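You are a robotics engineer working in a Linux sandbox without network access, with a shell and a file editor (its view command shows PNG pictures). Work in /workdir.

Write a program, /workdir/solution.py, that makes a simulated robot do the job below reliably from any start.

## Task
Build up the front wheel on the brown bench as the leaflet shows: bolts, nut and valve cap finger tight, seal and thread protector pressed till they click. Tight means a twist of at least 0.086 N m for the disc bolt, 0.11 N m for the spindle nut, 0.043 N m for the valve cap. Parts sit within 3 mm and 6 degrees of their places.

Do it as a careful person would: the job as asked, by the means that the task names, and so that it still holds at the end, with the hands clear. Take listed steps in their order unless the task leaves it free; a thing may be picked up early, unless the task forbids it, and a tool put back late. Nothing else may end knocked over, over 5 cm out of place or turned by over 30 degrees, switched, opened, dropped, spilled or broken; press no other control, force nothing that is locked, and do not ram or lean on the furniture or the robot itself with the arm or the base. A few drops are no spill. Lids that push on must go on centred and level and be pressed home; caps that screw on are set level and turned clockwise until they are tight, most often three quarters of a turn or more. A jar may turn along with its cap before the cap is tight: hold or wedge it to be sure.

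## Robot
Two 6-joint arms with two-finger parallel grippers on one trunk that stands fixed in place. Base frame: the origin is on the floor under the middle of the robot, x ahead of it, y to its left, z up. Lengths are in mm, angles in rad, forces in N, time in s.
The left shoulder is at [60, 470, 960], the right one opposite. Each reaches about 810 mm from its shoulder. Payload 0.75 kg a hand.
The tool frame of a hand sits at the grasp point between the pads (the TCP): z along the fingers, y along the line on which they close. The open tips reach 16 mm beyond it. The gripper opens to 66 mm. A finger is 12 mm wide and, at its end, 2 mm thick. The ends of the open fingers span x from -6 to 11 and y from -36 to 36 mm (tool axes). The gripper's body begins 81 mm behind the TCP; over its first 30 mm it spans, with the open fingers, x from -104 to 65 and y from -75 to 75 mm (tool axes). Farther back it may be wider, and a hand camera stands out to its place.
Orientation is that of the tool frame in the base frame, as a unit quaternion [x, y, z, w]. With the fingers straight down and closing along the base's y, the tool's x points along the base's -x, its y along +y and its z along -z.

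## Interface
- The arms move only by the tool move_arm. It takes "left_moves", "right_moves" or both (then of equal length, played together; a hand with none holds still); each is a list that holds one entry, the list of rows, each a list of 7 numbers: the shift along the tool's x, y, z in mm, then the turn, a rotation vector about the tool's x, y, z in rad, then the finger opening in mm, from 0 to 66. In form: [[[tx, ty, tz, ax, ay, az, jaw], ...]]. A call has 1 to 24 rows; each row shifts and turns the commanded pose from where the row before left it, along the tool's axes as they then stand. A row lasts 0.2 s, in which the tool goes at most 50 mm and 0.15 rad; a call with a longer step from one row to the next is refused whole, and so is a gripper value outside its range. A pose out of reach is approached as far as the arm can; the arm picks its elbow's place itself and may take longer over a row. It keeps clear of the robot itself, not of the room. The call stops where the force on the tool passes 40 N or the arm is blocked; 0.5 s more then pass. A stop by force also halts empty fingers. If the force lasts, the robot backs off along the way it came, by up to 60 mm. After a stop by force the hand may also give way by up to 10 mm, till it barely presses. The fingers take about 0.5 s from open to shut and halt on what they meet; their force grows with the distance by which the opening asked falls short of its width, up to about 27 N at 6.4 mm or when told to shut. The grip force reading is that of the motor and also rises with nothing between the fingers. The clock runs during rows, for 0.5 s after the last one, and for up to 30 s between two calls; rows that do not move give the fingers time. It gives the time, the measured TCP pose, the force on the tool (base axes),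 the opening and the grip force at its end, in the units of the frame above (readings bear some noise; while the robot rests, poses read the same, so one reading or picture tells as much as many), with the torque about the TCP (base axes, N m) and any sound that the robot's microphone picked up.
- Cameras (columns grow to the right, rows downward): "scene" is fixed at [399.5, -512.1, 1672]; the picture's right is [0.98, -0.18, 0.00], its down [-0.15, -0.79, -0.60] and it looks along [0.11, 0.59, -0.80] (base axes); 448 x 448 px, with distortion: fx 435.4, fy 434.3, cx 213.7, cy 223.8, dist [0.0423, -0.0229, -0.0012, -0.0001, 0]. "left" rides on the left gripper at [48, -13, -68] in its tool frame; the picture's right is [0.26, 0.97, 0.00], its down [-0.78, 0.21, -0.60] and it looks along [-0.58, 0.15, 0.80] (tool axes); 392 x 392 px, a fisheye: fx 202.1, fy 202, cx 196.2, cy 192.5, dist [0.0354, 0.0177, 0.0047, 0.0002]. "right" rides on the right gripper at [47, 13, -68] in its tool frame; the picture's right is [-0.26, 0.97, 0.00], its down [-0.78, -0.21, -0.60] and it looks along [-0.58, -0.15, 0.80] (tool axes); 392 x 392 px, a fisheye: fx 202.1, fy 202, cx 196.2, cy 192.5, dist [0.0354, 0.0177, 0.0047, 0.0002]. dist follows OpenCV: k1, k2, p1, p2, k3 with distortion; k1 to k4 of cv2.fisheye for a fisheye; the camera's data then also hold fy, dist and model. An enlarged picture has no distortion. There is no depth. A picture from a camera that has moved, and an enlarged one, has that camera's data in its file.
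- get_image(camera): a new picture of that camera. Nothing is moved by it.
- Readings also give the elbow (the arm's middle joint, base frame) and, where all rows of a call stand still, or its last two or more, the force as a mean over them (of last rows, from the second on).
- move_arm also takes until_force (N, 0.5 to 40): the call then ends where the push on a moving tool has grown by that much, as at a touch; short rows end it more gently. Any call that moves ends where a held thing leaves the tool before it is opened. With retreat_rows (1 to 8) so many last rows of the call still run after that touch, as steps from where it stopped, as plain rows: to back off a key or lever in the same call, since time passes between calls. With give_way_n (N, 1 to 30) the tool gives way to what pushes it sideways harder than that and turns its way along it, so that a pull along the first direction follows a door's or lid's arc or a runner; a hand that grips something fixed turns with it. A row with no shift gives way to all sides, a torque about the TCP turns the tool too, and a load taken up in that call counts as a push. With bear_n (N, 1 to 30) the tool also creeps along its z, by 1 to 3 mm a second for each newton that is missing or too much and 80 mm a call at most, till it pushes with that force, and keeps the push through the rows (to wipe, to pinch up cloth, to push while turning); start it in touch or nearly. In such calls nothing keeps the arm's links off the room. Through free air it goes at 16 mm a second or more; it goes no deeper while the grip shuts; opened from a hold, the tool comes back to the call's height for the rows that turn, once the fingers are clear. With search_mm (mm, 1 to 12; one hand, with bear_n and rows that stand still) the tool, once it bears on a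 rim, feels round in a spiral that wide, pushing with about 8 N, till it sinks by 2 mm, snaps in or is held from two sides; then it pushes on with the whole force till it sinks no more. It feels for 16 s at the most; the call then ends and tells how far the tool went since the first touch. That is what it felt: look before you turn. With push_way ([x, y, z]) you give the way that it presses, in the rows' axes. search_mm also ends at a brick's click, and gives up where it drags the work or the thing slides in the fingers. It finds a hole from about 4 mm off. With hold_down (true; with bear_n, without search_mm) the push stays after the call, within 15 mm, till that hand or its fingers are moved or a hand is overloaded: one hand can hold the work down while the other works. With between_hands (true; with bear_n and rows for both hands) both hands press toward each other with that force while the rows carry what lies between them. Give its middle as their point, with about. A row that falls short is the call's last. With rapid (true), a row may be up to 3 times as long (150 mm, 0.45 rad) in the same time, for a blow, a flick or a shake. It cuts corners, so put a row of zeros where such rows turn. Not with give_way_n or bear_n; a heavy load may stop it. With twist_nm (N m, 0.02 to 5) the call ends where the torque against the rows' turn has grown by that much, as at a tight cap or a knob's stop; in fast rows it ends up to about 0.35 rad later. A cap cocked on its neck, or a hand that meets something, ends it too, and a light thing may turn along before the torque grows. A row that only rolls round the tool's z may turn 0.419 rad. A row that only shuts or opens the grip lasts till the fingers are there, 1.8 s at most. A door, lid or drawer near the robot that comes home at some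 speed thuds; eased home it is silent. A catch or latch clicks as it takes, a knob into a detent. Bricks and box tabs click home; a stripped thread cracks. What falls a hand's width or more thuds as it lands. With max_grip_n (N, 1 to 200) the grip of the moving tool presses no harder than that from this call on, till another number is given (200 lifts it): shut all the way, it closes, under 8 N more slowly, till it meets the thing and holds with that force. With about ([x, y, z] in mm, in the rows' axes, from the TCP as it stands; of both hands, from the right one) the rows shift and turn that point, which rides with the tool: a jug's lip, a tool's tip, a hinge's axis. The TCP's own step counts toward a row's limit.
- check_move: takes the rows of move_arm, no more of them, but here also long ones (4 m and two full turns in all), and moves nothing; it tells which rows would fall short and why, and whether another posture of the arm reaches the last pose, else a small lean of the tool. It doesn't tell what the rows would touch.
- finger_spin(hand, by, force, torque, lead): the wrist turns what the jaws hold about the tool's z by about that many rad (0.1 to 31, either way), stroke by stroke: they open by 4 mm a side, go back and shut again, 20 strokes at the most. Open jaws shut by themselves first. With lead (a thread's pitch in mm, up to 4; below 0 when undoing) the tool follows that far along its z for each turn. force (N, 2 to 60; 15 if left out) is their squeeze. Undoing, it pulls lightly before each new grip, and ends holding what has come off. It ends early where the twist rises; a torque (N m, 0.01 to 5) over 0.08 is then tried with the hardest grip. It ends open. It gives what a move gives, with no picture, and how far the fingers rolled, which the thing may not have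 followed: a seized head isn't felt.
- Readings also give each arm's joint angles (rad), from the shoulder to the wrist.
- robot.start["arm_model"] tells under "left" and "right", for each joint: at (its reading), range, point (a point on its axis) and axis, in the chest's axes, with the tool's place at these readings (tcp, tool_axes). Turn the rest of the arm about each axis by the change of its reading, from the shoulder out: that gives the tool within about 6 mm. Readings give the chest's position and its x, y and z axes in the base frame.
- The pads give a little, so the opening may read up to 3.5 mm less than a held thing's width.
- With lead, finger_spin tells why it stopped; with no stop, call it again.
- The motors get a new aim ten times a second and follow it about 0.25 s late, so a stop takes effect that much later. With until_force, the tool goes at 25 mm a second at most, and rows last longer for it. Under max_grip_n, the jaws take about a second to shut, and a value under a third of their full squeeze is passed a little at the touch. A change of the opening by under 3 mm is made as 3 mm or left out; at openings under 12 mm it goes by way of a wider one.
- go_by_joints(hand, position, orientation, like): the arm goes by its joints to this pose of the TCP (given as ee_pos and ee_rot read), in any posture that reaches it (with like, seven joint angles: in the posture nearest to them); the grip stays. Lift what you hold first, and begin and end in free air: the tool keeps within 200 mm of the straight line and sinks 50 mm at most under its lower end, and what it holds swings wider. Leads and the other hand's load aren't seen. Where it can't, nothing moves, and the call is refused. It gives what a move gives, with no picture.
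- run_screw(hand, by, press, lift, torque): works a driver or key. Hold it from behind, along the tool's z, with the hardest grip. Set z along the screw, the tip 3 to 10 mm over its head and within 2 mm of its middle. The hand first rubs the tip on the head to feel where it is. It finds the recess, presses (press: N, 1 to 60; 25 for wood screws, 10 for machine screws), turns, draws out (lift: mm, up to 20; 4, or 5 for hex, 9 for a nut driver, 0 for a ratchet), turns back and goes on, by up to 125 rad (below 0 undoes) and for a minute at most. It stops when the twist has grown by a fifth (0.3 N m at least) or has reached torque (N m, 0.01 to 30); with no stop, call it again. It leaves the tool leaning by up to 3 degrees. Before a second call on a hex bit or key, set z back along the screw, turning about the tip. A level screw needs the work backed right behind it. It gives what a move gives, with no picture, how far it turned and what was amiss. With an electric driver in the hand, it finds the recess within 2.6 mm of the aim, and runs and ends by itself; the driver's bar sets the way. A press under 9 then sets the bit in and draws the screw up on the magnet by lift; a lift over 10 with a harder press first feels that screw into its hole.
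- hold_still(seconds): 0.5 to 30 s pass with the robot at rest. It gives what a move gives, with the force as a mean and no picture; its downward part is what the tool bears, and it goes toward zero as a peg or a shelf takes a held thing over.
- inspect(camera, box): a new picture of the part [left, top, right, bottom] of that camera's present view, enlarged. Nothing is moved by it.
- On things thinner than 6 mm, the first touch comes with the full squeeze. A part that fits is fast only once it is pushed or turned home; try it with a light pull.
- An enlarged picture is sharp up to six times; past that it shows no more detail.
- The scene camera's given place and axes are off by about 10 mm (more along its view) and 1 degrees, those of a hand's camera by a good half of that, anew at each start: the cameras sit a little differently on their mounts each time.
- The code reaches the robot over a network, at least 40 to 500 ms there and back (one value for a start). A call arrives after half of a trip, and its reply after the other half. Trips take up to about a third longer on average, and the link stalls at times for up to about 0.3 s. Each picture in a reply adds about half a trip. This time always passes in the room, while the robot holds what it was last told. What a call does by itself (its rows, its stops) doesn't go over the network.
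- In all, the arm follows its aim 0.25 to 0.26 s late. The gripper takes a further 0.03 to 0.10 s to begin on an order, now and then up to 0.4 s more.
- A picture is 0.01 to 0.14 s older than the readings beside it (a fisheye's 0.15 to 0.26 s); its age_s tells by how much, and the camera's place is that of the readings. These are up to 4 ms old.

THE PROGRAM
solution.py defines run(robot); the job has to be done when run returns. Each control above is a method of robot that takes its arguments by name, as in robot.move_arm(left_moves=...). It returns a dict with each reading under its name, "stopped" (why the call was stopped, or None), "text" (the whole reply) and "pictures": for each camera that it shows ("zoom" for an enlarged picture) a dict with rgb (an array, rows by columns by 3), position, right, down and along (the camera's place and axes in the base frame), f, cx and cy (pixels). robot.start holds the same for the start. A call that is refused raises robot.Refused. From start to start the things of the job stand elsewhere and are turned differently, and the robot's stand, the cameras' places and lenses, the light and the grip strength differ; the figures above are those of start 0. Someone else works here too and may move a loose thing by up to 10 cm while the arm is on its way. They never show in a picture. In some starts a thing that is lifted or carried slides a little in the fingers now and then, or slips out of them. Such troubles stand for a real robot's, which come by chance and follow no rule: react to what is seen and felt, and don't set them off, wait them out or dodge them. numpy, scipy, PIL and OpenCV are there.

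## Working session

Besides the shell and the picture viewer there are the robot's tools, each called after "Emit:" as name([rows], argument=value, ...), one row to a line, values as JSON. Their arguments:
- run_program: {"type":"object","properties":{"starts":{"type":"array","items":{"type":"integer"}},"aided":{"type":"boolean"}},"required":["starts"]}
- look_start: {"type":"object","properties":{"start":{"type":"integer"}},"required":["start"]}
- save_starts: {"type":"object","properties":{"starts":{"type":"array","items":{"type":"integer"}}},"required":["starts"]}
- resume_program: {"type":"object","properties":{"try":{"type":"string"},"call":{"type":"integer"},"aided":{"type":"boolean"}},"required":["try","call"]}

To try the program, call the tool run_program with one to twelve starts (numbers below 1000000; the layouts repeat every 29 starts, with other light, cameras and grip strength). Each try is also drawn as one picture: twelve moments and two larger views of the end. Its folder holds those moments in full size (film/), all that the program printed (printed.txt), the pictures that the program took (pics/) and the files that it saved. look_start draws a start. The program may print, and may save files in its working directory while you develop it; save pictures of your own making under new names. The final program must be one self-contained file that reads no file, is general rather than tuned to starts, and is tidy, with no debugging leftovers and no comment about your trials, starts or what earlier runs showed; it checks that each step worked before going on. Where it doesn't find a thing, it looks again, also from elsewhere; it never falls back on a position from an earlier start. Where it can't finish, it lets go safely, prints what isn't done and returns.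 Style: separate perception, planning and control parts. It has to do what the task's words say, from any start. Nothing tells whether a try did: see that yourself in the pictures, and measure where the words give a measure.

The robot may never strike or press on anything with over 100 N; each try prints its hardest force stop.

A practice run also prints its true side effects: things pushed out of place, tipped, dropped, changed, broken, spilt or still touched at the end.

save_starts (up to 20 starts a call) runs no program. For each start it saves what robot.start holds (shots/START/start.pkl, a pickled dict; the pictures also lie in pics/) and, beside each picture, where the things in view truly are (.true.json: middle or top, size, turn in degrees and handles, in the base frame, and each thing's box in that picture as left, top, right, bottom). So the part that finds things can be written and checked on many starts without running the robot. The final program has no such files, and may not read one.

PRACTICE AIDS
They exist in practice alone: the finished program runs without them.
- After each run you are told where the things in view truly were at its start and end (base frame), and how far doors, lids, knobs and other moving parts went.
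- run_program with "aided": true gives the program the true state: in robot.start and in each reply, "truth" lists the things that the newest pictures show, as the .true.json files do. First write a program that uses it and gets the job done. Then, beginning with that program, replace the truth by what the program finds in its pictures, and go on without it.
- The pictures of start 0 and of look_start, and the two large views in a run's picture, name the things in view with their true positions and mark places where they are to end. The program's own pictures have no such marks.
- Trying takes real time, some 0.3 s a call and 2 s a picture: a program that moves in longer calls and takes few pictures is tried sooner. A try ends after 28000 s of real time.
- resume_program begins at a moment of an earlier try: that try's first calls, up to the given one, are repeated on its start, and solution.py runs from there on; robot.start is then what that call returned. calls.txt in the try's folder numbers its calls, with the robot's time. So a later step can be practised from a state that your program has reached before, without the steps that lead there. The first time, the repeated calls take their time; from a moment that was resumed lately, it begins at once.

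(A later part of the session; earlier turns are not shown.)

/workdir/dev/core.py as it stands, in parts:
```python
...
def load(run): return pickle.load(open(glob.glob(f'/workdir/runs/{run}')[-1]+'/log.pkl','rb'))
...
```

```bash
cd /workdir; awk -F'[][ ]' '$2>=990' runs/068_start132/said.txt | cut -c1-140 | head -50; echo; grep -B3 -A3 "94 N" runs/068_start131/said.txt | cut -c1-140; sed -n '/def find_disc_on_hub/,$p' src/e_sight.py; echo 136; grep -A90 -m1 "stroke" runs/068_start136/said.txt | cut -c1-110 | awk 'NR<=70'
cat > dev/rec.py <<'EOF'
import pickle,cv2,numpy as np
def record(run):
    R=[];f=open(f'/workdir/runs/{run}/record.pkl','rb')
    while 1:
        try: R.append(pickle.load(f))
        except EOFError: return R
def img(e):
    p=list(e[2]['pictures'].values())[0];return cv2.imdecode(p['rgb'],1)
def strip(R,ns,cols,size,out='/tmp/m.png'):
    I=[]
    for n in ns:
        if R[n][0] in('inspect','get_image'):
            i=cv2.resize(img(R[n])[...,::-1],(size,size),interpolation=cv2.INTER_CUBIC).copy();cv2.putText(i,str(n),(4,18),0,.6,(0,255,255),2);I.append(i)
    I+=[I[0]*0]*(-len(I)%cols);cv2.imwrite(out,np.vstack([np.hstack(I[i:i+cols]) for i in range(0,len(I),cols)]))
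EOF
cd dev; python3 - <<'EOF'
from rec import *
R=record('068_start130');strip(R,[*range(1040,1050),*range(1061,1066),*range(1070,1079)],4,400,'/tmp/a.png')
R=record('068_start131');strip(R,[*range(640,790)],4,400,'/tmp/b.png')
R=record('068_start132');strip(R,[426,*range(530,545),*range(935,943),*range(995,1075)],6,280,'/tmp/c.png')
EOF
```

```text
[990 1325s] tamp 27 [-0.3   2.38 -1.39] 866.70 [-23.1  10.1  25.7]
[991 1327s] tamp 27 [-5.55  1.42 -7.74] 860.35 [11.1 -3.8 19. ]
[997 1335s] >> stopped in row 8 (left hand): the force on the tool passed its limit at 40 N (the readings 
[998 1336s] tamp 27 [-1.52 -0.78  0.73] 861.07 [ 2.2 -1.5 -0.4]
[1003 1341s] height ball bearing 849.22 [  0.35  -0.16 849.22] 0.00 1.00 0.72
[1007 1346s] wheel [-0.15 -0.07  0.  ] 0.03 0.95
[1023 1364s] >> stopped in row 1 (left hand): the held thing left the tool; the commanded pose is now the  
[1024 1365s] took dust seal 28.30
[1027 1369s] fetched dust seal 34.82
[1030 1376s] TROUBLE the dust seal isn't in the fingers
[1042 1386s] wheel [0.12 0.02 0.  ] 0.00 0.93
[1231 1633s] lying? thread protector [538.83 629.7  749.6 ] 0.43 1.00
[1412 1903s] TROUBLE the dust seal isn't to be seen
[1422 1919s] end

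[1243 1301s] disc [0.24 5.   0.46 0.17 0.01 2.22]
[1269 1326s] disc [0.04 4.55 0.59 0.15 0.03 2.39]
[1297 1352s] disc [-0.19  4.37  0.22  0.2   0.04  1.9 ]
[1318 1370s] >> stopped in row 1 (left hand): the force on the tool passed its limit at 94 N (the readings 
[1325 1377s] disc [15.02 12.48  4.11 -3.84  4.97  0.41]
[1351 1402s] disc [2.59 3.61 0.41 0.17 0.02 0.86]
[1381 1430s] disc [1.81 3.36 0.34 0.18 0.02 0.51]
    def find_disc_on_hub(self, wheel):
        """The pose of the disc round the spindle, level or tipped off the spigot, or None."""
        seat = wheel @ pose(at=DISC_THICKNESS * UP)
        offsets = [r * level(a) for r, count in ((0, 1), (8, 6), (16, 12))
                   for a in np.arange(count) * 2 * np.pi / count]
        guesses = [seat @ pose(from_rotvec(tip * DEG * np.cross(UP, unit(offset))) @ rot_z(a * DEG),
                               offset + 3 * length(unit(offset)) * UP)
                   for offset, tip, a in product(offsets, (0, 3, 6), range(-16, 17, 4))
                   if offset.any() or not tip]
        disc = self.check_disc(guesses, 5)
        if disc is None or length(disc[:3, 3] - seat[:3, 3]) > 2.5:
            return disc
        spindle = fit_shape(self.picture, SPINDLE_SHAPE, wheel, [1, 1, 0.01, 1e-3, 1e-3, 1e-3])
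        error = (spindle.pose - wheel)[:3, 3] * spindle.good()
        say("spindle", error, spindle.support, (disc - seat)[:3, 3])
        return pose(disc[:3, :3], self.picture.on_level(disc[:3, 3], seat[2, 3]) - error)


136
[624 712s] stroke 40.00 -0.35 -48.35 [-27.83  28.17  -3.51]
[628 718s] height disc bolt 861.90 [  1.38  -0.68 860.86] 15.82 0.96 1.00
[632 727s] grip 35.40 [ 0.31 -0.88 -1.04]
[633 729s]   end 11.10 [-1.75  1.47 -1.86] -48.59 [-20.8   6.8   1.2]
[635 738s] grip 35.30 [ 0.66 -0.8  -0.04]
[636 740s]   end 11.10 [-1.44  1.33 -1.08] -48.50 [-22.3   7.5   3. ]
[638 749s] grip 35.60 [ 0.05 -0.76  0.52]
[639 752s]   end 10.60 [-1.26  0.93 -0.82] -48.51 [-23.4   8.    2.3]
[641 761s] grip 35.40 [ 0.13 -0.98 -0.43]
[642 763s]   end 11.10 [-1.43  1.54 -1.25] -48.61 [-22.2   7.1   3.3]
[644 772s] grip 35.60 [ 0.06 -0.82 -0.05]
[645 774s]   end 10.90 [-1.32  1.04 -1.05] -48.43 [-22.4   7.9   2.8]
[647 783s] grip 35.60 [-0.26 -0.85  0.01]
[648 785s]   end 10.90 [-1.14  1.15 -1.22] -48.72 [-22.5   7.7   1.8]
[650 794s] grip 35.60 [-0.36 -0.74 -0.22]
[651 796s]   end 10.90 [-1.35  0.92 -1.25] -48.55 [-22.9   8.1   2.7]
[653 805s] grip 35.40 [ 0.84 -0.96 -0.55]
[654 807s]   end 11.10 [-1.62  1.36 -1.57] -48.67 [-21.9   7.8   2.7]
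[658 813s] height disc bolt 860.15 [  1.61  -0.67 858.82] 8.11 0.96 1.00
[662 822s] grip 35.40 [-0.19 -0.97 -0.2 ]
[663 824s]   end 11.10 [-1.62  1.48 -1.39] -48.65 [-20.7   6.5   2. ]
[665 832s] grip 35.60 [ 0.04 -0.8   0.39]
[666 834s]   end 10.90 [-1.74  1.34 -0.73] -48.47 [-21.6   7.2   2.3]
[668 843s] grip 35.60 [ 0.65 -1.05  0.36]
[669 845s]   end 10.90 [-1.24  1.32 -0.88] -48.63 [-22.6   6.9   3.2]
[671 854s] grip 35.40 [ 0.13 -0.88  0.42]
[672 856s]   end 10.90 [-1.55  1.33 -1.02] -48.50 [-22.5   7.9   2.6]
[674 865s] grip 35.60 [ 0.44 -0.89  0.69]
[675 867s]   end 10.90 [-1.43  1.15 -0.82] -48.53 [-21.6   6.8   2.7]
[677 876s] grip 35.60 [-0.56 -0.59  0.14]
[678 878s]   end 10.80 [-1.73  1.73 -1.16] -48.36 [-21.9   7.    3. ]
[682 888s] grip 35.30 [-0.01 -0.85 -0.32]
[683 890s]   end 10.90 [-1.87  1.77 -1.35] -48.85 [-22.3   7.9   3.6]
[685 899s] grip 35.60 [ 0.13 -0.77  0.67]
[686 901s]   end 10.60 [-1.59  1.44 -0.5 ] -48.82 [-22.2   7.2   3.2]
[690 907s] height disc bolt 858.40 [  1.9   -0.89 856.83] 11.21 1.00 1.00
[694 916s] grip 35.40 [-0.21 -1.15 -0.16]
[695 918s]   end 11.10 [-1.52  1.27 -1.32] -48.50 [-21.2   7.1   2.3]
[697 926s] grip 35.60 [-0.06 -0.72  0.64]
[698 929s]   end 10.60 [-1.08  0.91 -0.51] -48.58 [-23.5   7.8   3.5]
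[702 940s] grip 35.40 [ 0.6  -1.    0.48]
[703 942s]   end 10.80 [-1.46  1.25 -0.82] -48.49 [-21.9   7.1   2.7]
[705 951s] grip 35.60 [ 0.44 -0.76  1.37]
[706 954s]   end 10.60 [-1.16  1.23 -0.26] -48.50 [-21.8   7.9   3.7]
[708 963s] grip 35.40 [ 0.13 -0.81  0.33]
[709 965s]   end 11.10 [-1.38  1.16 -1.  ] -48.60 [-21.4   6.3   2.1]
[711 974s] grip 35.40 [ 1.23 -0.9   0.6 ]
[712 976s]   end 10.90 [-0.94  0.85 -0.71] -48.68 [-21.9   7.8   4.1]
[716 986s] grip 35.30 [ 0.8  -0.85  0.64]
[717 988s]   end 10.80 [-1.55  1.33 -0.48] -48.78 [-21.1   6.7   3.7]
[719 998s] grip 35.40 [ 0.   -0.97  0.21]
[720 1000s]   end 11.10 [-1.36  0.75 -0.87] -48.41 [-21.2   6.5   3.6]
[724 1005s] height disc bolt 856.71 [  1.47  -0.91 855.43] 11.42 1.00 1.00
[728 1014s] grip 35.40 [-0.52 -1.01 -0.28]
[729 1016s]   end 11.10 [-1.58  1.55 -1.4 ] -48.67 [-21.2   7.6   1.9]
[731 1025s] grip 35.40 [ 0.42 -1.    0.91]
[732 1027s]   end 10.90 [-1.36  1.02 -0.41] -48.50 [-22.4   7.1   3.2]
[734 1036s] grip 35.60 [ 0.63 -0.9   0.99]
[735 1038s]   end 10.80 [-1.4   1.24 -0.38] -48.70 [-22.8   7.5   3.6]
[739 1048s] grip 35.40 [ 0.69 -0.81 -0.08]
[740 1050s]   end 11.10 [-1.55  1.26 -1.36] -48.59 [-20.7   8.    2.7]
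[742 1060s] grip 35.60 [ 0.2  -0.84  0.3 ]
[743 1062s]   end 10.80 [-1.36  1.17 -0.7 ] -48.69 [-21.3   7.    3.1]
[745 1070s] grip 35.60 [ 0.31 -1.02  0.77]
[746 1072s]   end 10.80 [-1.36  1.36 -0.95] -48.72 [-22.    7.2   2.7]
[750 1083s] grip 35.40 [-0.74 -0.99 -0.1 ]
[751 1085s]   end 10.90 [-1.55  1.47 -1.35] -48.42 [-22.5   7.    3.1]
[753 1094s] grip 35.60 [ 0.   -1.04  0.2 ]
[754 1096s]   end 10.60 [-1.17  0.94 -0.7 ] -48.48 [-18.8   7.6   3. ]
[758 1102s] height disc bolt 855.23 [  1.7   -0.84 853.69] 12.29 0.96 1.00
```

View /tmp/a.png

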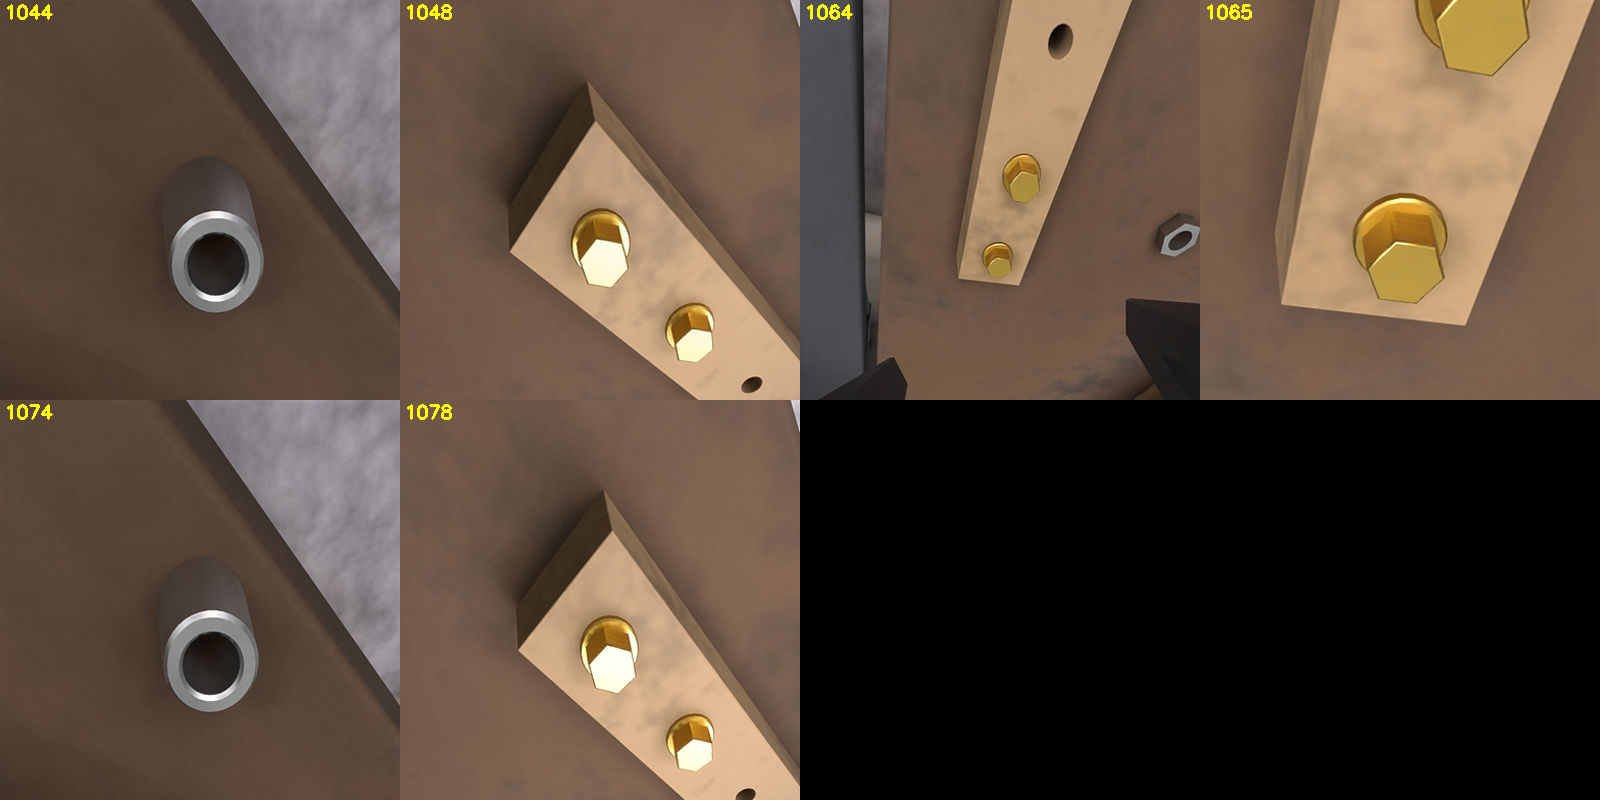

